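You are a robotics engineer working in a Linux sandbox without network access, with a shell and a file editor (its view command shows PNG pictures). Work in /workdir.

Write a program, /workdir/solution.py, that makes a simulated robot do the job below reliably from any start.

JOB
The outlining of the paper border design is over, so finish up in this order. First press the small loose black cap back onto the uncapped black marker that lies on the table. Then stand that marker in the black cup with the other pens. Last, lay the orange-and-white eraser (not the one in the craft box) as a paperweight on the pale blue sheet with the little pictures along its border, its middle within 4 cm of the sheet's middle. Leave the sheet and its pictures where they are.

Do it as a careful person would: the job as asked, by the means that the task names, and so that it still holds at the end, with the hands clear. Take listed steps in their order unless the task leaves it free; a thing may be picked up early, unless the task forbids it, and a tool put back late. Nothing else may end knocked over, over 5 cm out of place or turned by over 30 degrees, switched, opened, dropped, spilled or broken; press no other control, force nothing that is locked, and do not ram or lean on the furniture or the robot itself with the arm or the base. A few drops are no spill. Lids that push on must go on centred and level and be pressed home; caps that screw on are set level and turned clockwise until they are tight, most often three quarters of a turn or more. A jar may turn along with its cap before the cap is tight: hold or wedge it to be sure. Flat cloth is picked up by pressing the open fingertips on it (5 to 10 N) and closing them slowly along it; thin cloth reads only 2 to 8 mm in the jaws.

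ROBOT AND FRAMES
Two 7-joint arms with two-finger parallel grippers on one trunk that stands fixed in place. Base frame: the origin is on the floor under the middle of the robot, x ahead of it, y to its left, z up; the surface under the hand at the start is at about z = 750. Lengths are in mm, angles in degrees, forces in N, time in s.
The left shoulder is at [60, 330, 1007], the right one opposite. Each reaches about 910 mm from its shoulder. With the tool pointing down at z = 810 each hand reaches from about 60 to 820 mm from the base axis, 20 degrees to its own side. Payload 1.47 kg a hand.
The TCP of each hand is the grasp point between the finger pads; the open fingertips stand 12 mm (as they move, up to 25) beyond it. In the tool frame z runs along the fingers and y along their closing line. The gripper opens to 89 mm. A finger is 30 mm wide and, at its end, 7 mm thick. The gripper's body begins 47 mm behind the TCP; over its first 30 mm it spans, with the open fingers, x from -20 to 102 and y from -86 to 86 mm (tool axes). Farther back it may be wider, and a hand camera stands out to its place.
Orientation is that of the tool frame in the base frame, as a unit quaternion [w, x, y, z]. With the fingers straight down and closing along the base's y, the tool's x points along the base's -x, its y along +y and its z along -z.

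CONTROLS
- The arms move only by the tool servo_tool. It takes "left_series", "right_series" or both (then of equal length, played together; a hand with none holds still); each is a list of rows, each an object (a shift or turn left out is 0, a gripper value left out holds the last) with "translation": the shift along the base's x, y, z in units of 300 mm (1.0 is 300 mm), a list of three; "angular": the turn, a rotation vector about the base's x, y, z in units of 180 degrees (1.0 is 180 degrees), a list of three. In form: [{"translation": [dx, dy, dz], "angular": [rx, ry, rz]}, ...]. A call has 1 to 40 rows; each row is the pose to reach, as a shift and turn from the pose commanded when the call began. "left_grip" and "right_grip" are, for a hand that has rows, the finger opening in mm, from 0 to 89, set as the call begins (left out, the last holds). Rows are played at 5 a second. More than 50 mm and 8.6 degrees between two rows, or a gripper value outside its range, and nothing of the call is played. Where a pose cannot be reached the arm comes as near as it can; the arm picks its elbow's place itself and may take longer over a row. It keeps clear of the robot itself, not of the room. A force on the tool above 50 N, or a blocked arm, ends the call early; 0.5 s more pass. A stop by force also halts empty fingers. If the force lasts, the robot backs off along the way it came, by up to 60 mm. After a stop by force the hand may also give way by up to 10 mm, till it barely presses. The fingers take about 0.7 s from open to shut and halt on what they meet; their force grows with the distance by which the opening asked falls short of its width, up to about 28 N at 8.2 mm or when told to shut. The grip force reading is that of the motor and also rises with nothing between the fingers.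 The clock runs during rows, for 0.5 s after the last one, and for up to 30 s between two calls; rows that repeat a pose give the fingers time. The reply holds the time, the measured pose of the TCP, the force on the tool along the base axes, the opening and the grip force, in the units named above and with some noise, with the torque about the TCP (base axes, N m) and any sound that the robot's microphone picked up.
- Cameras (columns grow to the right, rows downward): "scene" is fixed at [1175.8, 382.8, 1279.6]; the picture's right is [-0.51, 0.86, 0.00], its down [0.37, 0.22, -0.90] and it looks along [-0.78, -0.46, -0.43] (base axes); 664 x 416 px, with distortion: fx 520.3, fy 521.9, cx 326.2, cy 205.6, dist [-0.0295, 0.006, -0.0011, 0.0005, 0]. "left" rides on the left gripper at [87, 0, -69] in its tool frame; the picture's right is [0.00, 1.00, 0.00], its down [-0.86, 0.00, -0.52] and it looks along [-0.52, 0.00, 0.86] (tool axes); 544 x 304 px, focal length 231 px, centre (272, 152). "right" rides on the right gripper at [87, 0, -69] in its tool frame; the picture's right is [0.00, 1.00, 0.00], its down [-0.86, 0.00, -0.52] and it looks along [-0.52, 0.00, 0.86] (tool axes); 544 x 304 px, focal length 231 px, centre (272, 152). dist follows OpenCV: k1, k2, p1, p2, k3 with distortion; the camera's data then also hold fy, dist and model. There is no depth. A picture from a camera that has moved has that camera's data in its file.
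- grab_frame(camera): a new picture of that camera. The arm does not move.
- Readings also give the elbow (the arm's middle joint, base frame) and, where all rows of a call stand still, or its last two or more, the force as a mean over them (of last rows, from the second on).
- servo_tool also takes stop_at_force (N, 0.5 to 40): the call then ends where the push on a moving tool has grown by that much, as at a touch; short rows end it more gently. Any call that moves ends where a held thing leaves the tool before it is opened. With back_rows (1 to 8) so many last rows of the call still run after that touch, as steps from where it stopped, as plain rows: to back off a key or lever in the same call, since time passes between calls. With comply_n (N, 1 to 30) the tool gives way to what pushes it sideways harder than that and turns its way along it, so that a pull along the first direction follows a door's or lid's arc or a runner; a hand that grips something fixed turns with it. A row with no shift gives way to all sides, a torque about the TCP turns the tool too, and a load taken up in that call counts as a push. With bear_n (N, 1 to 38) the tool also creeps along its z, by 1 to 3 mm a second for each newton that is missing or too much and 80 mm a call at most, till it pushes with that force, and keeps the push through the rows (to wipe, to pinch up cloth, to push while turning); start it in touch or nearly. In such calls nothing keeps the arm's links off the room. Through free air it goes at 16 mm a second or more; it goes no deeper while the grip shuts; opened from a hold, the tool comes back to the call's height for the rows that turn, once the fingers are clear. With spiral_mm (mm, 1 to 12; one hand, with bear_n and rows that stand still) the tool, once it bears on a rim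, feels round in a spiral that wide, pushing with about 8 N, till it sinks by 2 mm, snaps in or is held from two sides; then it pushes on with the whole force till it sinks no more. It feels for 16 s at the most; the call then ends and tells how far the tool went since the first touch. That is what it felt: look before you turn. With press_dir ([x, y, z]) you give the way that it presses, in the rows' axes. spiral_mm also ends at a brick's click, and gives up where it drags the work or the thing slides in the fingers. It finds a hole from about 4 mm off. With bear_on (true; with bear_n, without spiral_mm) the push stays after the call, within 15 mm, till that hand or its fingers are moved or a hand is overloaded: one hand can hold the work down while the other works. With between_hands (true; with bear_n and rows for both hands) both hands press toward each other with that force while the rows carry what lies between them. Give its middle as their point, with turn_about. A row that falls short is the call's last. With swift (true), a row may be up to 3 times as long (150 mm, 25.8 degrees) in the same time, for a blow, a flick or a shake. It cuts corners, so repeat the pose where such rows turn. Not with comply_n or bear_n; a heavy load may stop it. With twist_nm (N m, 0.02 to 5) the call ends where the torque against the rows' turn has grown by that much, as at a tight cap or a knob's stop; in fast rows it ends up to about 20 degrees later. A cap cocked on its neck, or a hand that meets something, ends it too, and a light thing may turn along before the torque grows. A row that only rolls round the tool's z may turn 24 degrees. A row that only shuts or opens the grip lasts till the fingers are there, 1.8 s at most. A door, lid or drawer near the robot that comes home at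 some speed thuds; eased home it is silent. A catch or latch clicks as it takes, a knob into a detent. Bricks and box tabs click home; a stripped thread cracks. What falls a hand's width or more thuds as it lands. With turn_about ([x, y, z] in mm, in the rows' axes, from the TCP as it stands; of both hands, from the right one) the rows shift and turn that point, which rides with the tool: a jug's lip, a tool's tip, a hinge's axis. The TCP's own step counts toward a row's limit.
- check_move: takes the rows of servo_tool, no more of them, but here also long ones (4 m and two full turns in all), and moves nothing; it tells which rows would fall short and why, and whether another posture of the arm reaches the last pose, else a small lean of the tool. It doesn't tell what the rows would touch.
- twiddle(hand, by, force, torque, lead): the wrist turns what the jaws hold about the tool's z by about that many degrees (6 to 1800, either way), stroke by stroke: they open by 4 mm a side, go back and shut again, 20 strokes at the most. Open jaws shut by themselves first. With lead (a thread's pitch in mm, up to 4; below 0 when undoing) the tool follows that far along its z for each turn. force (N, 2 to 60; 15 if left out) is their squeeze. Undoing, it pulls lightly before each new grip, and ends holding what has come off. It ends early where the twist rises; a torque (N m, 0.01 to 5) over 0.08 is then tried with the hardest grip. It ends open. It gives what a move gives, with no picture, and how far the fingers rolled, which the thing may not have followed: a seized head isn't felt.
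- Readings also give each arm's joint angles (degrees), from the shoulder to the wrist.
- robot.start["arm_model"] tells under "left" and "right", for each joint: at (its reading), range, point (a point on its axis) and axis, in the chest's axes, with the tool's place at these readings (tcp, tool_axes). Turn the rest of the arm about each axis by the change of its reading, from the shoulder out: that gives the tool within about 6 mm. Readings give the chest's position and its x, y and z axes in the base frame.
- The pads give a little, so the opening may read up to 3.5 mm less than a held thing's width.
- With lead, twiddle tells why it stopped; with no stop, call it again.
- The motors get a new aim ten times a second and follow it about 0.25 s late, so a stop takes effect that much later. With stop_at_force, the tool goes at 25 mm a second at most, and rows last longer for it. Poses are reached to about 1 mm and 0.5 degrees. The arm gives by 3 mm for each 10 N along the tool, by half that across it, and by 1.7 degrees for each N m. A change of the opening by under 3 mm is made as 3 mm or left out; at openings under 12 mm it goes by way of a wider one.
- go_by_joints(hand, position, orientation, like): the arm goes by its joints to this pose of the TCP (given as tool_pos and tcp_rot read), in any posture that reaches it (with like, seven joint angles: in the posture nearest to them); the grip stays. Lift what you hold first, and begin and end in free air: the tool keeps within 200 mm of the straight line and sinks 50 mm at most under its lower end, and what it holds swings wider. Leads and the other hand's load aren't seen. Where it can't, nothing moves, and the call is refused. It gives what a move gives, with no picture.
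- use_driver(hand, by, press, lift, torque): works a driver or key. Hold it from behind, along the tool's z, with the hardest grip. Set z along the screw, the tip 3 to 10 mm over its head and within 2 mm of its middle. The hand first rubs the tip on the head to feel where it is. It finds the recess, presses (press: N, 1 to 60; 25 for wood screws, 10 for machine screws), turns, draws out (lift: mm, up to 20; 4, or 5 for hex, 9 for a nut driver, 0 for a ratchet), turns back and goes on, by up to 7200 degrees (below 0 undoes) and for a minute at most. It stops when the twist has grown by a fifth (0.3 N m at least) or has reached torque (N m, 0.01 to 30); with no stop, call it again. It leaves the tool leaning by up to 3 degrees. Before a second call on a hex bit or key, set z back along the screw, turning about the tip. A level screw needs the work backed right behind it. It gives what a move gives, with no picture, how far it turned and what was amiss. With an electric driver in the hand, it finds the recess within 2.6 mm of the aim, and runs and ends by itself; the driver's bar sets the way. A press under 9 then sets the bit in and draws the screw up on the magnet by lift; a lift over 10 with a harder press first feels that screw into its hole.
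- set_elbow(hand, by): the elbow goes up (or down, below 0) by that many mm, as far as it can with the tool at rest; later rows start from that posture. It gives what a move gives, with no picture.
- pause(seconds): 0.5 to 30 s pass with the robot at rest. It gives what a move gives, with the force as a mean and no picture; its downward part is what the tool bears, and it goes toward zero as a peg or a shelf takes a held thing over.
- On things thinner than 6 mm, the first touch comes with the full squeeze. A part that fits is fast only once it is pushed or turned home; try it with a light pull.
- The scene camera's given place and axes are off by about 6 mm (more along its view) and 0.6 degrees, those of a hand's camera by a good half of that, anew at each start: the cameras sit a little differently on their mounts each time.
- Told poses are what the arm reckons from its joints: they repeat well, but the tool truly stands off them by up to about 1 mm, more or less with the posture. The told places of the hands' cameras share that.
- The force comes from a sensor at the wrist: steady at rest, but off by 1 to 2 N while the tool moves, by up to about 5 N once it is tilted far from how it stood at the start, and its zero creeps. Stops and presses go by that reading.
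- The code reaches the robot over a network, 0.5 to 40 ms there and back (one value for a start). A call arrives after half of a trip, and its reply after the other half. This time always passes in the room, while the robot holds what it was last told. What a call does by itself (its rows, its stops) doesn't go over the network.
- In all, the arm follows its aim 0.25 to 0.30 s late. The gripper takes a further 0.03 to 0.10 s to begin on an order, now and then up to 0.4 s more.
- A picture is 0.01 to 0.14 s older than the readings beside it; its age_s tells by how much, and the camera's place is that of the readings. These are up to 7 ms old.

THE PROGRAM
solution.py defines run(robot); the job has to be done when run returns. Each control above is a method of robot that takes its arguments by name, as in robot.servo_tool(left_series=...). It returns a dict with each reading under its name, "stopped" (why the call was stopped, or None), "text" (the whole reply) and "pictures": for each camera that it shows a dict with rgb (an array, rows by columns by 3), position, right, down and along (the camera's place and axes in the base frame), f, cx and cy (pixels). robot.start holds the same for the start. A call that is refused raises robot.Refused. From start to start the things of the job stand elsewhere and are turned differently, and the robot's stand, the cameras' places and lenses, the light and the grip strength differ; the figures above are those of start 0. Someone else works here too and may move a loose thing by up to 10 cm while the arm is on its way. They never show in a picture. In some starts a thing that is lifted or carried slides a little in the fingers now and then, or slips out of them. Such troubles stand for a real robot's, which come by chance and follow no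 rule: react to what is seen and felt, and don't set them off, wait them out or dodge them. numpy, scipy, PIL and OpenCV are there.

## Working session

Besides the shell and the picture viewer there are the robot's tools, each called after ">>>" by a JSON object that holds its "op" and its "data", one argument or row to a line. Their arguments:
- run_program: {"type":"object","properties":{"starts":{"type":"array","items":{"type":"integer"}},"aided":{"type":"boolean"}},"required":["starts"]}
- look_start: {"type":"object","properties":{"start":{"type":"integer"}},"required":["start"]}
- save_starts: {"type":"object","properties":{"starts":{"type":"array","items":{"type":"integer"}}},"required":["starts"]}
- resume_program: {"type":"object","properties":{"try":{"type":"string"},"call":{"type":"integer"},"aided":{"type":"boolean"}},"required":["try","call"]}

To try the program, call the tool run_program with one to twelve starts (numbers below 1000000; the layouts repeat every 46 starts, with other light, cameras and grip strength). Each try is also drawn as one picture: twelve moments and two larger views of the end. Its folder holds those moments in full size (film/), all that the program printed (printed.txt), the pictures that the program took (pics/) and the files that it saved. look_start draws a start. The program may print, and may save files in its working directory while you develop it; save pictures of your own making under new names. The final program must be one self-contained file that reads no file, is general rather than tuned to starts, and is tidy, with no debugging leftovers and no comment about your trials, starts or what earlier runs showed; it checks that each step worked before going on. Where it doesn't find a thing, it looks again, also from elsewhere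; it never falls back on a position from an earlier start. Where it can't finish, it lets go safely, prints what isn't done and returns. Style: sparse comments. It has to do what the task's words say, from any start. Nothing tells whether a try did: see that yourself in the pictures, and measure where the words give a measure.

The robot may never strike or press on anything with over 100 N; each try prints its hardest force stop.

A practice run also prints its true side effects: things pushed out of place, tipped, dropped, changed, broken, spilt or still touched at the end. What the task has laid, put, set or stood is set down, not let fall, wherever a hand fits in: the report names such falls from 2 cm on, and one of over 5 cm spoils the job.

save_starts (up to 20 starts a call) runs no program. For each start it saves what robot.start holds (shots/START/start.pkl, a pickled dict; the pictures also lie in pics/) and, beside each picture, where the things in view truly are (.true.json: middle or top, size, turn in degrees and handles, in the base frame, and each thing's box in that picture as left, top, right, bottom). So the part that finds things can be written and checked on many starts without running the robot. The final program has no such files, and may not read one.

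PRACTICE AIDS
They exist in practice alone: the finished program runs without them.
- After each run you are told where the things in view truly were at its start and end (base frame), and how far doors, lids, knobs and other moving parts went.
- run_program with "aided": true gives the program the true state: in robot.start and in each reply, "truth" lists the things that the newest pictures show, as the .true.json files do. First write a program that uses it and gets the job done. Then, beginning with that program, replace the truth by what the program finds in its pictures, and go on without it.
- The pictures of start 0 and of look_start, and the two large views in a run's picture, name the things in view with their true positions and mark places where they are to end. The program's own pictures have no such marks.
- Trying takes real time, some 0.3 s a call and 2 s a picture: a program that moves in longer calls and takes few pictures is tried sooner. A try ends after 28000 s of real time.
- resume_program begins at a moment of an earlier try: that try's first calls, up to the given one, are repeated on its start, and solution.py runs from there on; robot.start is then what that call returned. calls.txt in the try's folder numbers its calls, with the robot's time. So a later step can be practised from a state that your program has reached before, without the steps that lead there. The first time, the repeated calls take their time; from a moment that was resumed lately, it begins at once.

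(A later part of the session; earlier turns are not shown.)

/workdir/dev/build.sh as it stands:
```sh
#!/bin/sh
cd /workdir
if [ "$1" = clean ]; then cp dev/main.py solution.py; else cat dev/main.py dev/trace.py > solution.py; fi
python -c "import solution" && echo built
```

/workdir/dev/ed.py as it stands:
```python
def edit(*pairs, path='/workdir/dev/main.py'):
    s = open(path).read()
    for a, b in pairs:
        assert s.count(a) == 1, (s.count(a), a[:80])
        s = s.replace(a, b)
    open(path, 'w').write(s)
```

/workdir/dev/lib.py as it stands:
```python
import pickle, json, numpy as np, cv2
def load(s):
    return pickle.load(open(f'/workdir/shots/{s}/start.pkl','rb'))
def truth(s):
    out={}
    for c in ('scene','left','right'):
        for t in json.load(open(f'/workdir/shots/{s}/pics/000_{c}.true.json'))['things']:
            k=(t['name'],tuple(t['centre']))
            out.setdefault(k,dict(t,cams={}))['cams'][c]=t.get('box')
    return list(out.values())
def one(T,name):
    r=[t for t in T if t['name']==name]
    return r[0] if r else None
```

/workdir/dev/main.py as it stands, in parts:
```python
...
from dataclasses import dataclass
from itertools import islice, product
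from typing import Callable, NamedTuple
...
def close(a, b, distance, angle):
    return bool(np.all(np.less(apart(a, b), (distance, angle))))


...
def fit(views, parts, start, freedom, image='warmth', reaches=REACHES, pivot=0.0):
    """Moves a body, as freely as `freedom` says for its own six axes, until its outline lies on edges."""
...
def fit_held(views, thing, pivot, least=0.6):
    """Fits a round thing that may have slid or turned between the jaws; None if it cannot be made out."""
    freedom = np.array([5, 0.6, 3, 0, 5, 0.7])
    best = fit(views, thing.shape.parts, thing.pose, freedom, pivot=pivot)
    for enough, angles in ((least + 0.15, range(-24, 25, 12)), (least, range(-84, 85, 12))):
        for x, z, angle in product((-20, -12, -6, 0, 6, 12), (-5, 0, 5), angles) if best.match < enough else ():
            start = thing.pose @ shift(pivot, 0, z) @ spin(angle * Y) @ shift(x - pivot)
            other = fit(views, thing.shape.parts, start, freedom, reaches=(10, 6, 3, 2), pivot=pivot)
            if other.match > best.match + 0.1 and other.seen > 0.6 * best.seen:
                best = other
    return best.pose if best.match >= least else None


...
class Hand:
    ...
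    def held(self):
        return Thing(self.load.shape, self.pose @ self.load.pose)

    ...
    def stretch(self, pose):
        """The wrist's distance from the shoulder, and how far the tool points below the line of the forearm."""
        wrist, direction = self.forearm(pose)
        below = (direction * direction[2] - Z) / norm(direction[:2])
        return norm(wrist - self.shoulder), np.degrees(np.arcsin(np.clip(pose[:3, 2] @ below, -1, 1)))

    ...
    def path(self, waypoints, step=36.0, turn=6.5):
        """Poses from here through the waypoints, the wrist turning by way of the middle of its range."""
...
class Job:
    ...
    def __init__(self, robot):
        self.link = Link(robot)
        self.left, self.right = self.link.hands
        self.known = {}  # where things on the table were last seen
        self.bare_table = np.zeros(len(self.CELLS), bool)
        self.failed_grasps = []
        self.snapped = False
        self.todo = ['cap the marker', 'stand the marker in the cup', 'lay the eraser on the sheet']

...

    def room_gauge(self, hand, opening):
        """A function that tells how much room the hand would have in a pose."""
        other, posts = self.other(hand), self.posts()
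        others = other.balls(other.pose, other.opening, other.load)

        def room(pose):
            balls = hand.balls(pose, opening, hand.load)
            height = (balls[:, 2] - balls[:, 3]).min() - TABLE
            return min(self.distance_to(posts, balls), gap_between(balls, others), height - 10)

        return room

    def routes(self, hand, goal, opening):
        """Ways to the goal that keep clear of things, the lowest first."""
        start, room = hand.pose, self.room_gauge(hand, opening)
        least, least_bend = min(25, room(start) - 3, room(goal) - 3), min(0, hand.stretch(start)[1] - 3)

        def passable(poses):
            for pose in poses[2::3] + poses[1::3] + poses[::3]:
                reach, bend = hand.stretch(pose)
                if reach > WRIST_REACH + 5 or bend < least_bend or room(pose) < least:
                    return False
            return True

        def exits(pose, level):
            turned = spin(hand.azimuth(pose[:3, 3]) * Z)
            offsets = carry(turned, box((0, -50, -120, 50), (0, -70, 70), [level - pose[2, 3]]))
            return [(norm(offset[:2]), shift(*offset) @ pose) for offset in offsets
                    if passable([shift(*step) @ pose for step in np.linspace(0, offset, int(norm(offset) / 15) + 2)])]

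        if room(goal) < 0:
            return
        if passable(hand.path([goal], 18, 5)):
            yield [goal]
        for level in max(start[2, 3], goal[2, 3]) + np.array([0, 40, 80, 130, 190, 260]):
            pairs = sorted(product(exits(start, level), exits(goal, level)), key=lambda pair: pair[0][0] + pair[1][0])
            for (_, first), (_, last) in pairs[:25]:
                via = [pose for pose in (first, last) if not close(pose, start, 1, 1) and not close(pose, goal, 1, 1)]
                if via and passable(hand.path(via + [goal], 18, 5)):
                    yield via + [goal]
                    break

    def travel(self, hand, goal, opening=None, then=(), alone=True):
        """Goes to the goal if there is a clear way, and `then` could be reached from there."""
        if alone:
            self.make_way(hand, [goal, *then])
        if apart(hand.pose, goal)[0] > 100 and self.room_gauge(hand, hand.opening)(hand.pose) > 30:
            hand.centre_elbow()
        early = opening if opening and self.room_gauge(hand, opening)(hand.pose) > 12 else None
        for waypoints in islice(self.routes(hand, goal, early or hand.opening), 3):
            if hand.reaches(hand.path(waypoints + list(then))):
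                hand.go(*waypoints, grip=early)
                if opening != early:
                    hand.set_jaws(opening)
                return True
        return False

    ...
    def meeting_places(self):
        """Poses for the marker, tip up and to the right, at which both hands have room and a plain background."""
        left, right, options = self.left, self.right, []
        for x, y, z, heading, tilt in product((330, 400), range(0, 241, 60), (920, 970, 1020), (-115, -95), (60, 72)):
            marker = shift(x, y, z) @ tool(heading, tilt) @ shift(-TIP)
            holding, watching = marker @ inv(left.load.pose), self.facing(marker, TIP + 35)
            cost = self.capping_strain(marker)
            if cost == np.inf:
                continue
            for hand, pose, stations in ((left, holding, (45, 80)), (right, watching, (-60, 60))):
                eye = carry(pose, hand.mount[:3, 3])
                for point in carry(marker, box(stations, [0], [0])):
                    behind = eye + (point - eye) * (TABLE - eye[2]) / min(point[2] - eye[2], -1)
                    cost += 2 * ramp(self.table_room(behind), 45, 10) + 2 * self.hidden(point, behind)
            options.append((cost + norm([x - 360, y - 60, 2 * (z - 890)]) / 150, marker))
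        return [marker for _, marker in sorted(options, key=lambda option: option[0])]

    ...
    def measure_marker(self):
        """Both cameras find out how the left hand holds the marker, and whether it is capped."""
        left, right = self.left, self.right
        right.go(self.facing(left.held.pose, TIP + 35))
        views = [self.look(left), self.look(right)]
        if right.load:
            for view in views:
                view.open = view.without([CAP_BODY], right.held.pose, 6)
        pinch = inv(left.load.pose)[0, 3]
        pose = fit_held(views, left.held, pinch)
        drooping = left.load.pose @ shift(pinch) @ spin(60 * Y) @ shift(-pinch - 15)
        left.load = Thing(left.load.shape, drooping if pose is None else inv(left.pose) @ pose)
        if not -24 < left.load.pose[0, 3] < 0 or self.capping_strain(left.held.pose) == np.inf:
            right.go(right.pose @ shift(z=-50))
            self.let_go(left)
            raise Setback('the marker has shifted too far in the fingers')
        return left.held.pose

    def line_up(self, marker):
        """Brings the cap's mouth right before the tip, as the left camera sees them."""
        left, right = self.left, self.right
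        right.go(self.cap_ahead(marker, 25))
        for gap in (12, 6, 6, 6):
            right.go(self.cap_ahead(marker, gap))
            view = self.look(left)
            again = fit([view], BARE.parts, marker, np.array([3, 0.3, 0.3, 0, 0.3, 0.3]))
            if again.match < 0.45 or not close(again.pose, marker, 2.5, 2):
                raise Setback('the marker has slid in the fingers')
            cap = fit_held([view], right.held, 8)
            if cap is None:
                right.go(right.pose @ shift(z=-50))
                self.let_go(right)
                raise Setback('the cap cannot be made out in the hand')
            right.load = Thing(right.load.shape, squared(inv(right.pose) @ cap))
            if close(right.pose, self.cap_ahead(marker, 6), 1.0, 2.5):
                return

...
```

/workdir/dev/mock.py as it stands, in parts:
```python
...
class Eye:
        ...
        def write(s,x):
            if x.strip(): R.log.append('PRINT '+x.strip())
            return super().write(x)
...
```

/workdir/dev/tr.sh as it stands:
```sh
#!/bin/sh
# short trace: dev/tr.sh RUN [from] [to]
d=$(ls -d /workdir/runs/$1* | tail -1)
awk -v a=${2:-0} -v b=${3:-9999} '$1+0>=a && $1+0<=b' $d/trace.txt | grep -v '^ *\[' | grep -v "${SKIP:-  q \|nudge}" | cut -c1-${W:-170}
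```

View /workdir/pics/g.png

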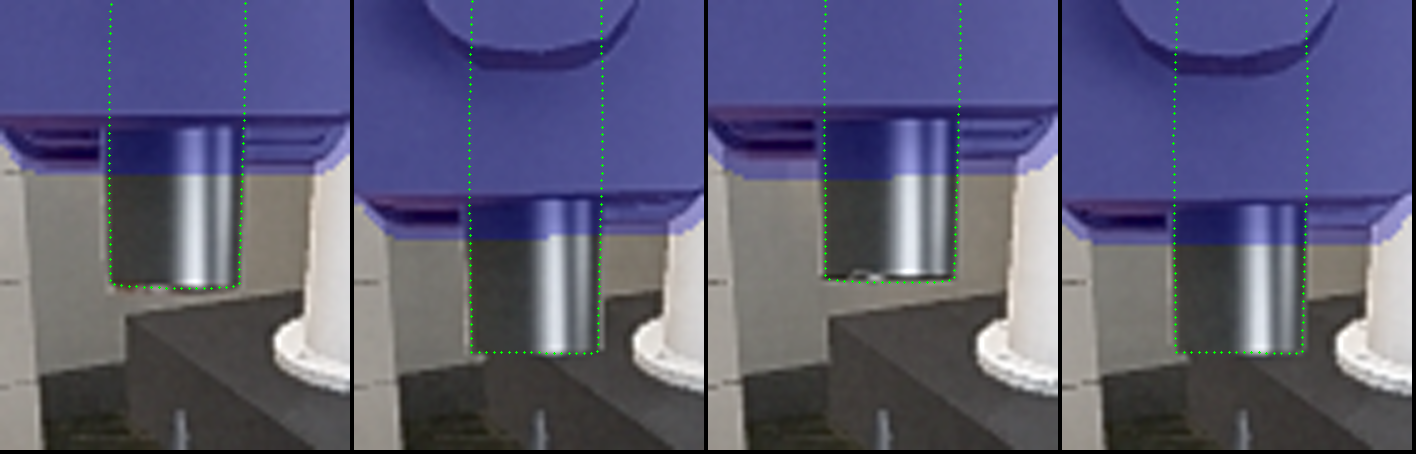

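```bash
cd /workdir && python - <<'EOF'
import sys; sys.path.insert(0,'dev')
from ed import edit
s=open('dev/main.py').read().replace('failed_grasps','failures'); open('dev/main.py','w').write(s)
edit(
("""    best = fit(views, thing.shape.parts, thing.pose, freedom, pivot=pivot)
    for enough""","""    best = fit(views, thing.shape.parts, thing.pose, freedom, pivot=pivot)
    if close(best.pose, thing.pose, 1.5, 3):
        best = best._replace(match=best.match + 0.2)
    for enough"""),
("        self.failures = []\n","        self.failures = []  # poses at which something went wrong\n"),
("""                cost += 3 * sum(close(grasp.pose, failed, 15, 10) for failed in self.failures)
""","""                cost += self.distrust(grasp.pose)
"""),
("""    def room_gauge(self, hand, opening):""","""    def distrust(self, pose, distance=15):
        return 3 * sum(close(pose, failure, distance, 10) for failure in self.failures)

    def room_gauge(self, hand, opening):"""),
("""            options.append((cost + norm([x - 360, y - 60, 2 * (z - 890)]) / 150, marker))
""","""            cost += norm([x - 360, y - 60, 2 * (z - 890)]) / 150 + abs(heading + 95) / 30 + self.distrust(marker, 90)
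            options.append((cost, marker))
"""),
("""            if cap is None:
                right.go""","""            if cap is None:
                self.failures.append(marker)
                right.go"""),
("""        pinch = inv(left.load.pose)[0, 3]
        pose = fit_held(views, left.held, pinch)
""","""        pinch = inv(left.load.pose)[0, 3]
        pose = fit_held(views, left.held, pinch)
        if pose is None:
            self.failures.append(left.held.pose)
"""),
("""    def routes(self, hand, goal, opening):
        \"\"\"Ways to the goal that keep clear of things, the lowest first.\"\"\"
        start, room = hand.pose, self.room_gauge(hand, opening)
        least, least_bend = min(25, room(start) - 3, room(goal) - 3), min(0, hand.stretch(start)[1] - 3)
""","""    def routes(self, hand, goal, opening, margin):
        \"\"\"Ways to the goal that keep clear of things, the lowest first.\"\"\"
        start, room = hand.pose, self.room_gauge(hand, opening)
        least, least_bend = min(margin, room(start) - 3, room(goal) - 3), min(0, hand.stretch(start)[1] - 3)
"""),
("""        for waypoints in islice(self.routes(hand, goal, early or hand.opening), 3):
""","""        routes = (islice(self.routes(hand, goal, early or hand.opening, margin), 3) for margin in (25, 4))
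        for waypoints in chain.from_iterable(routes):
"""),
("from itertools import islice, product","from itertools import chain, islice, product"),
)
EOF
for s in 4; do python dev/mock.py one $s $s 0 0 | tail -1; done; sh dev/build.sh
```

```text
4/4 ok off8 calls106 cpu18 carry2476 cup16 hands15 q392 q564 q7160 dev25 resets5 
built
```

>>> {"op": "run_program", "data": {
  "starts": [0,1,33,15,34,31,29,9]
}}

```text
start 0: the program ran to its end; ended at 283 s after 180 calls; force stops 0; side effects: none; picture: runs/020_start0/film.png
truly, at the start (base frame, mm): permanent marker middle [387.0, 230.0, 756.0], turned 90.0 degrees; pen cup middle [589.0, -91.0, 796.0], turned -167.0 degrees; eraser middle [335.0, -53.0, 756.0], turned 114.0 degrees; border sheet middle [787.0, -106.0, 750.0], its own corners [[904.0, -238.0, 750.0], [886.0, 41.0, 750.0], [670.0, 26.0, 750.0], [688.0, -252.0, 750.0]], 100% lying open; ballpoint pen cap middle [557.0, -115.0, 876.0], turned -129.0 degrees; gel pen cap middle [570.0, -127.0, 882.0], turned -85.0 degrees; felt pen cap middle [590.0, -132.0, 888.0], turned -37.0 degrees; felt pen cap middle [608.0, -128.0, 894.0], turned 12.0 degrees; permanent marker cap middle [400.0, 50.0, 767.0], turned 90.0 degrees; pencil middle [555.0, -97.0, 840.0], turned -177.0 degrees; felt pen cap middle [622.0, -114.0, 886.0], turned 63.0 degrees; highlighter cap middle [578.0, -79.0, 848.0], turned -17.0 degrees; whiteboard marker cap middle [607.0, -88.0, 871.0], turned 132.0 degrees; rubber roller middle [534.0, 384.0, 762.0], turned 98.0 degrees; paint marker cap middle [597.0, -74.0, 864.0], turned -132.0 degrees; lamp cut-out middle [626.0, 224.0, 750.0], its own corners [[636.0, 197.0, 750.0], [639.0, 229.0, 750.0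], [608.0, 236.0, 750.0], [621.0, 200.0, 750.0]], 100% lying open
truly, at the end (base frame, mm): permanent marker middle [589.0, -96.0, 821.0], turned 23.0 degrees; pen cup middle [589.0, -91.0, 796.0], turned -167.0 degrees; eraser middle [786.0, -106.0, 756.0], turned 15.0 degrees; border sheet middle [787.0, -106.0, 750.0], its own corners [[903.0, -239.0, 750.0], [886.0, 40.0, 750.0], [670.0, 27.0, 750.0], [687.0, -252.0, 750.0]], 100% lying open; roller drum middle [525.0, 450.0, 766.0], turned to 0.6 degrees (shut 0.0, open 360.0); rubber roller middle [534.0, 384.0, 762.0], turned 98.0 degrees; gel pen cap middle [570.0, -127.0, 882.0], turned -85.0 degrees; felt pen cap middle [590.0, -132.0, 888.0], turned -37.0 degrees; ballpoint pen cap middle [557.0, -115.0, 876.0], turned -129.0 degrees; felt pen cap middle [608.0, -128.0, 894.0], turned 12.0 degrees; envelope cut-out middle [635.0, 304.0, 750.0], its own corners [[648.0, 277.0, 750.0], [655.0, 328.0, 751.0], [622.0, 333.0, 751.0], [615.0, 281.0, 750.0]], 100% lying open; felt pen cap middle [622.0, -114.0, 886.0], turned 63.0 degrees; permanent marker cap middle [589.0, -96.0, 877.0], turned -134.0 degrees; pencil middle [555.0, -97.0, 840.0], turned -177.0 degrees; lamp cut-out middle [626.0, 224.0, 750.0], its own corners [[636.0, 197.0, 750.0], [639.0, 229.0, 750.0], [608.0, 236.0, 750.0], [621.0, 200.0, 750.0]], 100% lying open; gel pen middle [574.0, -119.0, 824.0], turned -85.0 degrees
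truly, parts that move: roller drum turns from 0 (shut) to 360 (open) degrees: 0.6 at the start, 0.6 to 0.6 on the way, 0.6 at the end; binder clip jaw turns from 0 (shut) to 35 (open) degrees: -0 at the start, -0 to -0 on the way, -0 at the end; box latch turns from 0 (shut) to 128 (open) degrees: 128 at the start, 128 to 128 on the way, 128 at the end; binder clip jaw turns from 0 (shut) to 35 (open) degrees: -0 at the start, -0 to -0 on the way, -0 at the end; binder clip jaw turns from 0 (shut) to 35 (open) degrees: -0 at the start, -0 to -0 on the way, -0 at the end
Trying again: the cap slipped out of the fingers.
Trying again: the cap had to be moved to a better place first.
Trying again: the eraser slipped out of the fingers.
Done.
cpu 37 calls 180

start 1: the program ran to its end; ended at 230 s after 157 calls; force stops 0; side effects: none; picture: runs/020_start1/film.png
truly, at the start (base frame, mm): permanent marker middle [387.0, 280.0, 756.0], turned 90.0 degrees; pen cup middle [659.0, -108.0, 796.0], turned 166.0 degrees; eraser middle [509.0, 52.0, 756.0], turned 57.0 degrees; border sheet middle [787.0, -56.0, 750.0], its own corners [[904.0, -188.0, 750.0], [886.0, 91.0, 750.0], [670.0, 76.0, 750.0], [688.0, -202.0, 750.0]], 100% lying open; ballpoint pen cap middle [619.0, -115.0, 876.0], turned -156.0 degrees; gel pen cap middle [626.0, -132.0, 882.0], turned -112.0 degrees; permanent marker cap middle [400.0, 100.0, 767.0], turned 90.0 degrees; felt pen cap middle [642.0, -146.0, 888.0], turned -64.0 degrees; felt pen cap middle [655.0, -150.0, 894.0], turned -15.0 degrees; felt pen cap middle [665.0, -148.0, 886.0], turned 36.0 degrees; pencil middle [626.0, -98.0, 840.0], turned 156.0 degrees; whiteboard marker cap middle [676.0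, -114.0, 871.0], turned 105.0 degrees; highlighter cap middle [654.0, -92.0, 848.0], turned -44.0 degrees; paint marker cap middle [673.0, -97.0, 864.0], turned -159.0 degrees; ballpoint pen middle [627.0, -113.0, 821.0], turned -156.0 degrees; gel pen middle [633.0, -127.0, 824.0], turned -112.0 degrees
truly, at the end (base frame, mm): pen cup middle [659.0, -108.0, 796.0], turned 166.0 degrees; eraser middle [788.0, -48.0, 756.0], turned -45.0 degrees; border sheet middle [787.0, -56.0, 750.0], its own corners [[904.0, -188.0, 750.0], [886.0, 91.0, 750.0], [670.0, 76.0, 750.0], [689.0, -202.0, 750.0]], 100% lying open; rubber roller middle [534.0, 434.0, 762.0], turned 98.0 degrees; roller drum middle [525.0, 500.0, 766.0], turned to 0.6 degrees (shut 0.0, open 360.0); envelope cut-out middle [635.0, 354.0, 750.0], its own corners [[648.0, 327.0, 750.0], [655.0, 378.0, 751.0], [622.0, 383.0, 751.0], [615.0, 331.0, 750.0]], 100% lying open; camera cut-out middle [634.0, 465.0, 750.0], its own corners [[642.0, 443.0, 750.0], [651.0, 480.0, 751.0], [629.0, 486.0, 751.0], [620.0, 449.0, 750.0]], 100% lying open; plant cut-out middle [649.0, 415.0, 750.0], its own corners [[670.0, 416.0, 750.0], [666.0, 427.0, 750.0], [633.0, 423.0, 751.0], [641.0, 398.0, 750.0]], 100% lying open; felt pen cap middle [643.0, -146.0, 888.0], turned -64.0 degrees; gel pen cap middle [627.0, -134.0, 882.0], turned -112.0 degrees; felt pen cap middle [656.0, -150.0, 894.0], turned -15.0 degrees; lamp cut-out middle [626.0, 274.0, 750.0], its own corners [[636.0, 247.0, 750.0], [639.0, 279.0, 750.0], [608.0, 286.0, 750.0], [621.0, 250.0, 750.0]], 100% lying open; felt pen cap middle [666.0, -148.0, 886.0], turned 36.0 degrees; ballpoint pen cap middle [619.0, -114.0, 876.0], turned -156.0 degrees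; paper burnisher middle [615.0, 600.0, 753.0], turned 102.0 degrees; lined note slip middle [525.0, 655.0, 750.0], its own corners [[557.0, 588.0, 750.0], [568.0, 715.0, 750.0], [493.0, 722.0, 750.0], [482.0, 595.0, 750.0]], 100% lying open
truly, parts that move: roller drum turns from 0 (shut) to 360 (open) degrees: 0.6 at the start, 0.6 to 0.6 on the way, 0.6 at the end; box latch turns from 0 (shut) to 128 (open) degrees: 128 at the start, 128 to 128 on the way, 128 at the end; binder clip jaw turns from 0 (shut) to 35 (open) degrees: -0 at the start, -0 to -0 on the way, -0 at the end
Done.
cpu 22 calls 157

start 33: the program ran to its end; ended at 589 s after 690 calls; force stops 0; side effects: none; picture: runs/020_start33/film.png
truly, at the start (base frame, mm): permanent marker middle [387.0, 180.0, 756.0], turned 90.0 degrees; pen cup middle [482.0, 8.0, 796.0], turned 13.0 degrees; eraser middle [665.0, -170.0, 756.0], turned 126.0 degrees; border sheet middle [787.0, -155.0, 750.0], its own corners [[904.0, -287.0, 750.0], [886.0, -9.0, 750.0], [670.0, -23.0, 750.0], [689.0, -302.0, 750.0]], 100% lying open; felt pen cap middle [464.0, 46.0, 894.0], turned -169.0 degrees; felt pen cap middle [449.0, 32.0, 886.0], turned -118.0 degrees; whiteboard marker cap middle [464.0, 6.0, 871.0], turned -49.0 degrees; paint marker cap middle [474.0, -8.0, 864.0], turned 47.0 degrees; felt pen cap middle [482.0, 49.0, 888.0], turned 142.0 degrees; gel pen cap middle [501.0, 43.0, 882.0], turned 95.0 degrees; highlighter cap middle [493.0, -4.0, 848.0], turned 162.0 degrees; ballpoint pen cap middle [514.0, 32.0, 876.0], turned 50.0 degrees; whiteboard marker middle [464.0, 6.0, 818.0], turned -49.0 degrees; paint marker middle [474.0, -8.0, 815.0], turned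 47.0 degrees; felt pen middle [456.0, 26.0, 826.0], turned -118.0 degrees; pencil middle [516.0, 14.0, 840.0], turned 2.0 degrees
truly, at the end (base frame, mm): permanent marker middle [362.0, 202.0, 756.0], turned -120.0 degrees; pen cup middle [482.0, 8.0, 796.0], turned 13.0 degrees; eraser middle [665.0, -170.0, 756.0], turned 126.0 degrees; border sheet middle [787.0, -155.0, 750.0], its own corners [[904.0, -287.0, 750.0], [886.0, -9.0, 750.0], [670.0, -23.0, 750.0], [689.0, -302.0, 750.0]], 100% lying open; rubber roller middle [534.0, 334.0, 762.0], turned 98.0 degrees; permanent marker cap middle [321.0, -121.0, 756.0], turned -120.0 degrees; felt pen cap middle [464.0, 46.0, 894.0], turned -169.0 degrees; felt pen cap middle [482.0, 49.0, 888.0], turned 142.0 degrees; felt pen cap middle [449.0, 32.0, 886.0], turned -118.0 degrees; gel pen cap middle [501.0, 43.0, 882.0], turned 95.0 degrees; envelope cut-out middle [635.0, 255.0, 750.0], its own corners [[648.0, 227.0, 750.0], [655.0, 279.0, 751.0], [622.0, 284.0, 751.0], [615.0, 231.0, 750.0]], 100% lying open; ballpoint pen cap middle [514.0, 32.0, 876.0], turned 50.0 degrees; felt pen middle [467.0, 37.0, 830.0], turned -169.0 degrees; felt pen middle [482.0, 40.0, 827.0], turned 142.0 degrees; whiteboard marker cap middle [464.0, 6.0, 871.0], turned -49.0 degrees; paint marker cap middle [474.0, -8.0, 864.0], turned 47.0 degrees
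truly, parts that move: roller drum turns from 0 (shut) to 360 (open) degrees: 0.6 at the start, 0.6 to 0.6 on the way, 0.6 at the end; box latch turns from 0 (shut) to 128 (open) degrees: 128 at the start, 128 to 128 on the way, 128 at the end; binder clip jaw turns from 0 (shut) to 35 (open) degrees: -0 at the start, -0 to -0 on the way, -0 at the end; binder clip jaw turns from 0 (shut) to 35 (open) degrees: -0 at the start, -0 to -0 on the way, -0 at the end; binder clip jaw turns from 0 (shut) to 35 (open) degrees: -0 at the start, -0 to -0 on the way, -0 at the end; binder clip jaw turns from 0 (shut) to 35 (open) degrees: -0 at the start, -0 to -0 on the way, -0 at the end; binder clip jaw turns from 0 (shut) to 35 (open) degrees: -0 at the start, -0 to -0 on the way, -0 at the end
Trying again: the fingers did not get round the marker.
Trying again: the marker slipped out of the fingers.
Trying again: the cap slipped out of the fingers.
Trying again: there is no way to take the cap.
Trying again: there is no way to take the cap.
Trying again: there is no way to take the cap.
Trying again: there is no way to take the cap.
Trying again: the marker slipped out of the fingers.
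Trying again: the hands find no place to meet.
Trying again: the hands find no place to meet.
Trying again: the cap slipped out of the fingers.
Trying again: the cap had to be moved to a better place first.
Trying again: the hands find no place to meet.
Trying again: the hands find no place to meet.
Trying again: the hands find no place to meet.
Trying again: the hands find no place to meet.
Trying again: the hands find no place to meet.
Stopping: too many setbacks.
Not done: cap the marker; stand the marker in the cup; lay the eraser on the sheet.
cpu 104 calls 690

start 15: the program ran to its end; ended at 226 s after 148 calls; force stops 0; side effects: none; picture: runs/020_start15/film.png
truly, at the start (base frame, mm): permanent marker middle [387.0, 230.0, 756.0], turned 90.0 degrees; pen cup middle [503.0, 49.0, 796.0], turned -80.0 degrees; eraser middle [378.0, -85.0, 756.0], turned -12.0 degrees; border sheet middle [787.0, -105.0, 750.0], its own corners [[904.0, -237.0, 750.0], [885.0, 41.0, 750.0], [670.0, 27.0, 750.0], [689.0, -252.0, 750.0]], 100% lying open; ballpoint pen cap middle [525.0, 16.0, 876.0], turned -43.0 degrees; gel pen cap middle [537.0, 28.0, 882.0], turned 2.0 degrees; felt pen cap middle [544.0, 47.0, 888.0], turned 49.0 degrees; highlighter cap middle [490.0, 39.0, 848.0], turned 69.0 degrees; pencil middle [507.0, 15.0, 840.0], turned -91.0 degrees; paint marker cap middle [487.0, 58.0, 864.0], turned -46.0 degrees; felt pen cap middle [541.0, 66.0, 894.0], turned 98.0 degrees; whiteboard marker cap middle [501.0, 67.0, 871.0], turned -142.0 degrees; felt pen cap middle [528.0, 81.0, 886.0], turned 149.0 degrees; ballpoint pen middle [520.0, 22.0, 821.0], turned -43.0 degrees; gel pen middle [530.0, 32.0, 824.0], turned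 2.0 degrees; highlighter middle [490.0, 39.0, 807.0], turned 69.0 degrees
truly, at the end (base frame, mm): permanent marker middle [510.0, 48.0, 821.0], turned -103.0 degrees; pen cup middle [503.0, 49.0, 796.0], turned -80.0 degrees; eraser middle [788.0, -106.0, 756.0], turned 15.0 degrees; border sheet middle [787.0, -105.0, 750.0], its own corners [[904.0, -237.0, 750.0], [886.0, 41.0, 750.0], [670.0, 27.0, 750.0], [689.0, -252.0, 750.0]], 100% lying open; rubber roller middle [534.0, 384.0, 762.0], turned 98.0 degrees; envelope cut-out middle [635.0, 305.0, 750.0], its own corners [[648.0, 277.0, 750.0], [655.0, 329.0, 751.0], [622.0, 334.0, 751.0], [615.0, 281.0, 750.0]], 100% lying open; felt pen cap middle [528.0, 80.0, 886.0], turned 149.0 degrees; whiteboard marker cap middle [501.0, 67.0, 871.0], turned -142.0 degrees; felt pen cap middle [541.0, 66.0, 894.0], turned 98.0 degrees; lamp cut-out middle [626.0, 225.0, 750.0], its own corners [[636.0, 198.0, 750.0], [638.0, 229.0, 750.0], [608.0, 236.0, 750.0], [621.0, 200.0, 750.0]], 100% lying open; paint marker cap middle [487.0, 58.0, 864.0], turned -46.0 degrees; permanent marker cap middle [510.0, 48.0, 877.0], turned -26.0 degrees; felt pen cap middle [544.0, 47.0, 888.0], turned 49.0 degrees; felt pen middle [522.0, 74.0, 826.0], turned 149.0 degrees; whiteboard marker middle [501.0, 67.0, 818.0], turned -142.0 degrees; highlighter cap middle [490.0, 39.0, 848.0], turned 69.0 degrees
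truly, parts that move: roller drum turns from 0 (shut) to 360 (open) degrees: 0.6 at the start, 0.6 to 0.6 on the way, 0.6 at the end; box latch turns from 0 (shut) to 128 (open) degrees: 128 at the start, 128 to 128 on the way, 128 at the end; binder clip jaw turns from 0 (shut) to 35 (open) degrees: -0 at the start, -0 to -0 on the way, -0 at the end; binder clip jaw turns from 0 (shut) to 35 (open) degrees: -0 at the start, -0 to -0 on the way, -0 at the end
Trying again: the marker slipped out of the fingers.
Done.
cpu 26 calls 148

start 34: the program ran to its end; ended at 286 s after 197 calls; force stops 0; side effects: none; picture: runs/020_start34/film.png
truly, at the start (base frame, mm): permanent marker middle [387.0, 180.0, 756.0], turned 90.0 degrees; pen cup middle [506.0, 88.0, 796.0], turned -85.0 degrees; eraser middle [269.0, -97.0, 756.0], turned 19.0 degrees; border sheet middle [787.0, -156.0, 750.0], its own corners [[904.0, -288.0, 750.0], [886.0, -9.0, 750.0], [670.0, -24.0, 750.0], [688.0, -302.0, 750.0]], 100% lying open; whiteboard marker cap middle [506.0, 106.0, 871.0], turned -146.0 degrees; paint marker cap middle [491.0, 98.0, 864.0], turned -50.0 degrees; felt pen cap middle [534.0, 117.0, 886.0], turned 145.0 degrees; felt pen cap middle [546.0, 101.0, 894.0], turned 94.0 degrees; felt pen cap middle [547.0, 83.0, 888.0], turned 45.0 degrees; highlighter cap middle [493.0, 79.0, 848.0], turned 65.0 degrees; gel pen cap middle [538.0, 64.0, 882.0], turned -3.0 degrees; ballpoint pen cap middle [525.0, 53.0, 876.0], turned -47.0 degrees; pencil middle [508.0, 54.0, 840.0], turned -95.0 degrees; paint marker middle [491.0, 98.0, 815.0], turned -50.0 degrees; whiteboard marker middle [506.0, 106.0, 818.0], turned -146.0 degrees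; felt pen middle [527.0, 111.0, 826.0], turned 145.0 degrees
truly, at the end (base frame, mm): pen cup middle [506.0, 88.0, 796.0], turned -85.0 degrees; eraser middle [269.0, -97.0, 756.0], turned 19.0 degrees; border sheet middle [787.0, -156.0, 750.0], its own corners [[904.0, -288.0, 750.0], [886.0, -9.0, 750.0], [670.0, -24.0, 750.0], [688.0, -302.0, 750.0]], 100% lying open; roller drum middle [525.0, 400.0, 766.0], turned to 0.6 degrees (shut 0.0, open 360.0); rubber roller middle [534.0, 334.0, 762.0], turned 98.0 degrees; felt pen cap middle [534.0, 117.0, 886.0], turned 145.0 degrees; lined note slip middle [525.0, 555.0, 750.0], its own corners [[557.0, 488.0, 750.0], [568.0, 615.0, 750.0], [493.0, 622.0, 750.0], [482.0, 495.0, 750.0]], 100% lying open; whiteboard marker cap middle [506.0, 106.0, 871.0], turned -147.0 degrees; felt pen cap middle [546.0, 101.0, 894.0], turned 94.0 degrees; paper burnisher middle [615.0, 500.0, 753.0], turned 102.0 degrees; camera cut-out middle [634.0, 365.0, 750.0], its own corners [[642.0, 343.0, 750.0], [651.0, 380.0, 751.0], [629.0, 386.0, 751.0], [620.0, 349.0, 750.0]], 100% lying open; paint marker cap middle [491.0, 98.0, 864.0], turned -51.0 degrees; permanent marker cap middle [512.0, 86.0, 877.0], turned 151.0 degrees; felt pen cap middle [547.0, 83.0, 888.0], turned 45.0 degrees; plant cut-out middle [649.0, 315.0, 750.0], its own corners [[670.0, 316.0, 750.0], [666.0, 327.0, 750.0], [633.0, 323.0, 751.0], [641.0, 298.0, 750.0]], 100% lying open; felt pen middle [527.0, 111.0, 826.0], turned 145.0 degrees
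truly, parts that move: roller drum turns from 0 (shut) to 360 (open) degrees: 0.6 at the start, 0.6 to 0.6 on the way, 0.6 at the end; box latch turns from 0 (shut) to 128 (open) degrees: 128 at the start, 128 to 128 on the way, 128 at the end; binder clip jaw turns from 0 (shut) to 35 (open) degrees: -0 at the start, -0 to -0 on the way, -0 at the end; binder clip jaw turns from 0 (shut) to 35 (open) degrees: -0 at the start, -0 to -0 on the way, -0 at the end; binder clip jaw turns from 0 (shut) to 35 (open) degrees: -0 at the start, -0 to -0 on the way, -0 at the end; binder clip jaw turns from 0 (shut) to 35 (open) degrees: -0 at the start, -0 to -0 on the way, -0 at the end; box lid turns from 0 (shut) to 188 (open) degrees: 188 at the start, 188 to 188 on the way, 188 at the end; binder clip jaw turns from 0 (shut) to 35 (open) degrees: -0 at the start, -0 to -0 on the way, -0 at the end
Stopping: the eraser is nowhere to be seen.
Not done: lay the eraser on the sheet.
cpu 48 calls 197

start 31: the program ran to its end; ended at 181 s after 148 calls; force stops 0; side effects: none; picture: runs/020_start31/film.png
truly, at the start (base frame, mm): permanent marker middle [387.0, 280.0, 756.0], turned 90.0 degrees; pen cup middle [522.0, 173.0, 796.0], turned 45.0 degrees; eraser middle [488.0, 72.0, 756.0], turned -170.0 degrees; border sheet middle [787.0, -56.0, 750.0], its own corners [[904.0, -188.0, 750.0], [886.0, 91.0, 750.0], [670.0, 76.0, 750.0], [688.0, -202.0, 750.0]], 100% lying open; felt pen cap middle [500.0, 208.0, 888.0], turned 174.0 degrees; felt pen cap middle [486.0, 195.0, 894.0], turned -136.0 degrees; gel pen cap middle [519.0, 213.0, 882.0], turned 127.0 degrees; ballpoint pen cap middle [537.0, 210.0, 876.0], turned 82.0 degrees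; felt pen cap middle [482.0, 175.0, 886.0], turned -86.0 degrees; whiteboard marker cap middle [508.0, 161.0, 871.0], turned -17.0 degrees; paint marker cap middle [524.0, 155.0, 864.0], turned 79.0 degrees; pencil middle [547.0, 196.0, 840.0], turned 35.0 degrees; felt pen middle [505.0, 200.0, 827.0], turned 174.0 degrees; felt pen middle [494.0, 190.0, 830.0], turned -136.0 degrees; gel pen middle [520.0, 205.0, 824.0], turned 127.0 degrees; highlighter cap middle [538.0, 169.0, 848.0], turned -166.0 degrees
truly, at the end (base frame, mm): permanent marker middle [519.0, 178.0, 821.0], turned 34.0 degrees; pen cup middle [522.0, 173.0, 796.0], turned 45.0 degrees; eraser middle [787.0, -53.0, 756.0], turned -166.0 degrees; border sheet middle [788.0, -58.0, 750.0], its own corners [[903.0, -192.0, 750.0], [888.0, 87.0, 750.0], [673.0, 76.0, 750.0], [687.0, -203.0, 750.0]], 100% lying open; felt pen cap middle [500.0, 208.0, 888.0], turned 174.0 degrees; felt pen cap middle [486.0, 195.0, 894.0], turned -136.0 degrees; gel pen cap middle [519.0, 213.0, 882.0], turned 127.0 degrees; ballpoint pen cap middle [537.0, 210.0, 876.0], turned 82.0 degrees; felt pen cap middle [482.0, 175.0, 886.0], turned -85.0 degrees; permanent marker cap middle [519.0, 178.0, 877.0], turned 57.0 degrees; rubber roller middle [534.0, 434.0, 762.0], turned 98.0 degrees; whiteboard marker cap middle [508.0, 161.0, 871.0], turned -17.0 degrees; roller drum middle [525.0, 500.0, 766.0], turned to 0.6 degrees (shut 0.0, open 360.0); felt pen middle [505.0, 200.0, 827.0], turned 174.0 degrees; felt pen middle [494.0, 190.0, 830.0], turned -136.0 degrees; gel pen middle [520.0, 205.0, 824.0], turned 127.0 degrees
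truly, parts that move: roller drum turns from 0 (shut) to 360 (open) degrees: 0.6 at the start, 0.6 to 0.6 on the way, 0.6 at the end; box latch turns from 0 (shut) to 128 (open) degrees: 128 at the start, 128 to 128 on the way, 128 at the end; binder clip jaw turns from 0 (shut) to 35 (open) degrees: -0 at the start, -0 to -0 on the way, -0 at the end; binder clip jaw turns from 0 (shut) to 35 (open) degrees: -0 at the start, -0 to -0 on the way, -0 at the end
Done.
cpu 22 calls 148

start 29: the program ran to its end; ended at 209 s after 151 calls; force stops 0; side effects: none; picture: runs/020_start29/film.png
truly, at the start (base frame, mm): permanent marker middle [437.0, 230.0, 756.0], turned 90.0 degrees; pen cup middle [657.0, 130.0, 796.0], turned 82.0 degrees; eraser middle [542.0, -97.0, 756.0], turned 33.0 degrees; border sheet middle [837.0, -106.0, 750.0], its own corners [[954.0, -238.0, 750.0], [936.0, 41.0, 750.0], [720.0, 26.0, 750.0], [738.0, -252.0, 750.0]], 100% lying open; felt pen cap middle [615.0, 126.0, 894.0], turned -100.0 degrees; felt pen cap middle [618.0, 145.0, 888.0], turned -149.0 degrees; gel pen cap middle [631.0, 161.0, 882.0], turned 163.0 degrees; felt pen cap middle [623.0, 108.0, 886.0], turned -49.0 degrees; ballpoint pen cap middle [647.0, 168.0, 876.0], turned 119.0 degrees; whiteboard marker cap middle [653.0, 113.0, 871.0], turned 20.0 degrees; felt pen middle [627.0, 142.0, 827.0], turned -149.0 degrees; felt pen middle [625.0, 127.0, 830.0], turned -100.0 degrees; paint marker cap middle [670.0, 117.0, 864.0], turned 116.0 degrees; permanent marker cap middle [450.0, 50.0, 767.0], turned 90.0 degrees; pencil middle [664.0, 164.0, 840.0], turned 71.0 degrees; highlighter cap middle [672.0, 136.0, 848.0], turned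 -129.0 degrees
truly, at the end (base frame, mm): permanent marker middle [652.0, 132.0, 821.0], turned 49.0 degrees; pen cup middle [657.0, 130.0, 796.0], turned 82.0 degrees; eraser middle [836.0, -105.0, 756.0], turned 105.0 degrees; border sheet middle [837.0, -105.0, 750.0], its own corners [[954.0, -237.0, 750.0], [935.0, 41.0, 750.0], [720.0, 27.0, 750.0], [738.0, -252.0, 750.0]], 100% lying open; roller drum middle [575.0, 450.0, 766.0], turned to 0.6 degrees (shut 0.0, open 360.0); rubber roller middle [584.0, 384.0, 762.0], turned 98.0 degrees; felt pen cap middle [618.0, 145.0, 888.0], turned -149.0 degrees; felt pen cap middle [615.0, 126.0, 894.0], turned -100.0 degrees; lined note slip middle [575.0, 605.0, 750.0], its own corners [[607.0, 538.0, 750.0], [618.0, 665.0, 750.0], [543.0, 672.0, 750.0], [532.0, 545.0, 750.0]], 100% lying open; felt pen cap middle [623.0, 108.0, 886.0], turned -49.0 degrees; camera cut-out middle [684.0, 415.0, 750.0], its own corners [[692.0, 393.0, 750.0], [701.0, 430.0, 751.0], [679.0, 436.0, 751.0], [670.0, 399.0, 750.0]], 100% lying open; permanent marker cap middle [652.0, 131.0, 877.0], turned 108.0 degrees; pencil middle [664.0, 164.0, 840.0], turned 71.0 degrees; felt pen middle [627.0, 142.0, 827.0], turned -149.0 degrees; envelope cut-out middle [685.0, 304.0, 750.0], its own corners [[698.0, 277.0, 750.0], [705.0, 328.0, 751.0], [672.0, 333.0, 751.0], [665.0, 281.0, 750.0]], 100% lying open; plant cut-out middle [699.0, 365.0, 750.0], its own corners [[720.0, 366.0, 750.0], [716.0, 377.0, 750.0], [683.0, 373.0, 751.0], [691.0, 348.0, 750.0]], 100% lying open
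truly, parts that move: roller drum turns from 0 (shut) to 360 (open) degrees: 0.6 at the start, 0.6 to 0.6 on the way, 0.6 at the end; box latch turns from 0 (shut) to 128 (open) degrees: 128 at the start, 128 to 128 on the way, 128 at the end; binder clip jaw turns from 0 (shut) to 35 (open) degrees: -0 at the start, -0 to -0 on the way, -0 at the end; binder clip jaw turns from 0 (shut) to 35 (open) degrees: -0 at the start, -0 to -0 on the way, -0 at the end; binder clip jaw turns from 0 (shut) to 35 (open) degrees: -0 at the start, -0 to -0 on the way, -0 at the end; binder clip jaw turns from 0 (shut) to 35 (open) degrees: -0 at the start, -0 to -0 on the way, -0 at the end
Done.
cpu 18 calls 151

start 9: the program ran to its end; ended at 248 s after 174 calls; force stops 0; side effects: none; picture: runs/020_start9/film.png
truly, at the start (base frame, mm): permanent marker middle [387.0, 230.0, 756.0], turned 90.0 degrees; pen cup middle [462.0, -132.0, 796.0], turned 118.0 degrees; eraser middle [569.0, -118.0, 756.0], turned -4.0 degrees; border sheet middle [787.0, -106.0, 750.0], its own corners [[904.0, -238.0, 750.0], [886.0, 41.0, 750.0], [670.0, 26.0, 750.0], [688.0, -252.0, 750.0]], 100% lying open; felt pen cap middle [431.0, -160.0, 894.0], turned -63.0 degrees; felt pen cap middle [422.0, -143.0, 888.0], turned -113.0 degrees; felt pen cap middle [448.0, -170.0, 886.0], turned -13.0 degrees; gel pen cap middle [423.0, -123.0, 882.0], turned -160.0 degrees; ballpoint pen cap middle [431.0, -107.0, 876.0], turned 155.0 degrees; whiteboard marker cap middle [469.0, -148.0, 871.0], turned 56.0 degrees; paint marker cap middle [480.0, -135.0, 864.0], turned 152.0 degrees; highlighter cap middle [471.0, -118.0, 848.0], turned -93.0 degrees; felt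 pen middle [438.0, -154.0, 830.0], turned -63.0 degrees; pencil middle [447.0, -101.0, 840.0], turned 108.0 degrees; felt pen middle [431.0, -140.0, 827.0], turned -113.0 degrees; felt pen middle [452.0, -162.0, 826.0], turned -13.0 degrees
truly, at the end (base frame, mm): permanent marker middle [456.0, -132.0, 821.0], turned 26.0 degrees; pen cup middle [462.0, -132.0, 796.0], turned 118.0 degrees; eraser middle [788.0, -105.0, 756.0], turned 166.0 degrees; border sheet middle [787.0, -106.0, 750.0], its own corners [[904.0, -238.0, 750.0], [885.0, 41.0, 750.0], [670.0, 26.0, 750.0], [688.0, -252.0, 750.0]], 100% lying open; felt pen cap middle [448.0, -170.0, 886.0], turned -12.0 degrees; felt pen cap middle [431.0, -160.0, 894.0], turned -63.0 degrees; rubber roller middle [534.0, 384.0, 762.0], turned 98.0 degrees; felt pen cap middle [422.0, -143.0, 888.0], turned -113.0 degrees; whiteboard marker cap middle [469.0, -148.0, 871.0], turned 56.0 degrees; permanent marker cap middle [456.0, -132.0, 877.0], turned 49.0 degrees; gel pen cap middle [423.0, -123.0, 882.0], turned -160.0 degrees; paint marker cap middle [480.0, -135.0, 864.0], turned 152.0 degrees; felt pen middle [451.0, -162.0, 826.0], turned -12.0 degrees; felt pen middle [438.0, -154.0, 830.0], turned -63.0 degrees; ballpoint pen cap middle [431.0, -107.0, 876.0], turned 155.0 degrees; highlighter cap middle [471.0, -118.0, 848.0], turned -93.0 degrees
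truly, parts that move: roller drum turns from 0 (shut) to 360 (open) degrees: 0.6 at the start, 0.6 to 0.6 on the way, 0.6 at the end; box latch turns from 0 (shut) to 128 (open) degrees: 128 at the start, 128 to 128 on the way, 128 at the end; binder clip jaw turns from 0 (shut) to 35 (open) degrees: -0 at the start, -0 to -0 on the way, -0 at the end; binder clip jaw turns from 0 (shut) to 35 (open) degrees: -0 at the start, -0 to -0 on the way, -0 at the end; box lid turns from 0 (shut) to 188 (open) degrees: 188 at the start, 188 to 188 on the way, 188 at the end; binder clip jaw turns from 0 (shut) to 35 (open) degrees: -0 at the start, -0 to -0 on the way, -0 at the end; glue stick wheel turns from 0 (shut) to 2880 (open) degrees: -0 at the start, -0 to -0 on the way, -0 at the end; glue stick wheel turns from 0 (shut) to 2880 (open) degrees: -0 at the start, -0 to -0 on the way, -0 at the end
Done.
cpu 27 calls 174
```

```bash
cd /workdir && SKIP='nudge\|  q \|park\|feel' W=150 sh dev/tr.sh 020_start34 92 130; SKIP='nudge\|  q \|park' W=150 sh dev/tr.sh 020_start1 108 135 | grep -v 'fit_held'; ls runs/020_start1/film
```

```text
 92   spot view92 marker = ()
 92   spot view92 cap = ()
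 92 > locate right sheet
 94   travel right [[ 785.3 -161.9  983.6] h13 l22] 89 = True
 95   spot view95 sheet = (<SHEET [ 785.4 -156.2  750. ] y4> <SHEET [ 787.4 -188.2  750. ] y4>)
 95 > locate right eraser
 98   travel right [[280.8 -90.1 901.4] h48 l10] 89 = True
 99   spot view99 eraser = ()
101   travel right [[267.3 -86.3 901.4] h118 l10] 89 = True
102   spot view102 eraser = ()
104   travel right [[ 391.8  -95.2 1026.1] h36 l10] 89 = True
105   spot view105 eraser = (<ERASER [268.3 -97.  756. ] y19>)
107   travel right [[ 374.   182.3 1026.1] h59 l10] 89 = True
108   spot view108 eraser = (<ERASER [267.  -93.3 756. ] y6>)
110   travel right [[ 618.6 -108.5 1026.1] h22 l10] 89 = True
111   spot view111 eraser = (<ERASER [265.6 -96.3 756. ] y19> <ERASER [266.4 -96.3 756. ] y22>)
113   travel right [[ 563.9  131.1 1033. ] h43 l22] 89 = True
114   spot view114 eraser = ()
117   travel left [[ 398.7  393.3 1021.5] h10 l10] 89 = True
118   spot view118 eraser = (<ERASER [ 266.8 -101.   756. ] y21> <ERASER [266.8 -93.7 756. ] y-1>)
120   travel right [[ 707.4 -146.9 1027.3] h16 l34] 89 = True
121   spot view121 eraser = ()
124   travel left [[ 763.   132.1 1028.1] h-16 l22] 89 = True
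125   spot view125 eraser = ()
128   travel left [[ 619.4  388.8 1021.2] h6 l10] 89 = True
129   spot view129 eraser = ()
108   travel right [[ 507.    46.9 1090.5] h40 l25] = True
109   feel right [[507.   46.9 923.5] h40 l25] = False
110   feel right [[507.   46.9 895.5] h40 l25] = True
112 > marker_in_cup 
114   travel right [[ 538.5   77.8 1019.8] h41 l10] 89 = True
115   spot view115 marker = ()
115   spot view115 cap = ()
115 > locate right sheet
117   travel right [[ 733.  -125.3  973.3] h17 l34] 89 = True
118   spot view118 sheet = (<SHEET [ 788.8 -104.7  750. ] y4> <SHEET [787.8 -89.5 750. ] y4> +1)
118 > locate right eraser
120   travel right [[385.5 -80.5 896.8] h38 l10] 89 = True
121   spot view121 eraser = (<ERASER [379.7 -82.9 756. ] y-10>)
123   travel right [[367.6 -80.7 843.6] h-10 l15] 44 ([[381.6 -83.2 780.5] h-10 l15]) = True
124   spot view124 eraser = (<ERASER [379.6 -85.  756. ] y-11> <ERASER [379.5 -85.  756. ] y-11>)
124 > take right <ERASER [379.6 -85.  756. ] y-11> <G c2.7 [[381.5 -85.4 780.5] h-11 l15] w22>
126   feel right [[381.5 -85.4 788.5] h-11 l15] = False
127   feel right [[381.5 -85.4 772. ] h-11 l15] = True
131 > put_down right ((4.2 [[ 764.8 -120.7  756. ] h0 l0]) (4.2 [[ 764.8 -120.7  756. ] h15 l0]) +1078)
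133   travel right [[ 790.6 -104.5  844.3] h15 l15] = True
134   feel right [[ 790.6 -104.5  789.3] h15 l15] = False
135   feel right [[ 790.6 -104.5  771.3] h15 l15] = True
00_0s.png
01_20s.png
02_35s.png
03_59s.png
04_77s.png
05_89s.png
06_106s.png
07_118s.png
08_141s.png
09_173s.png
10_195s.png
11_230s.png
```

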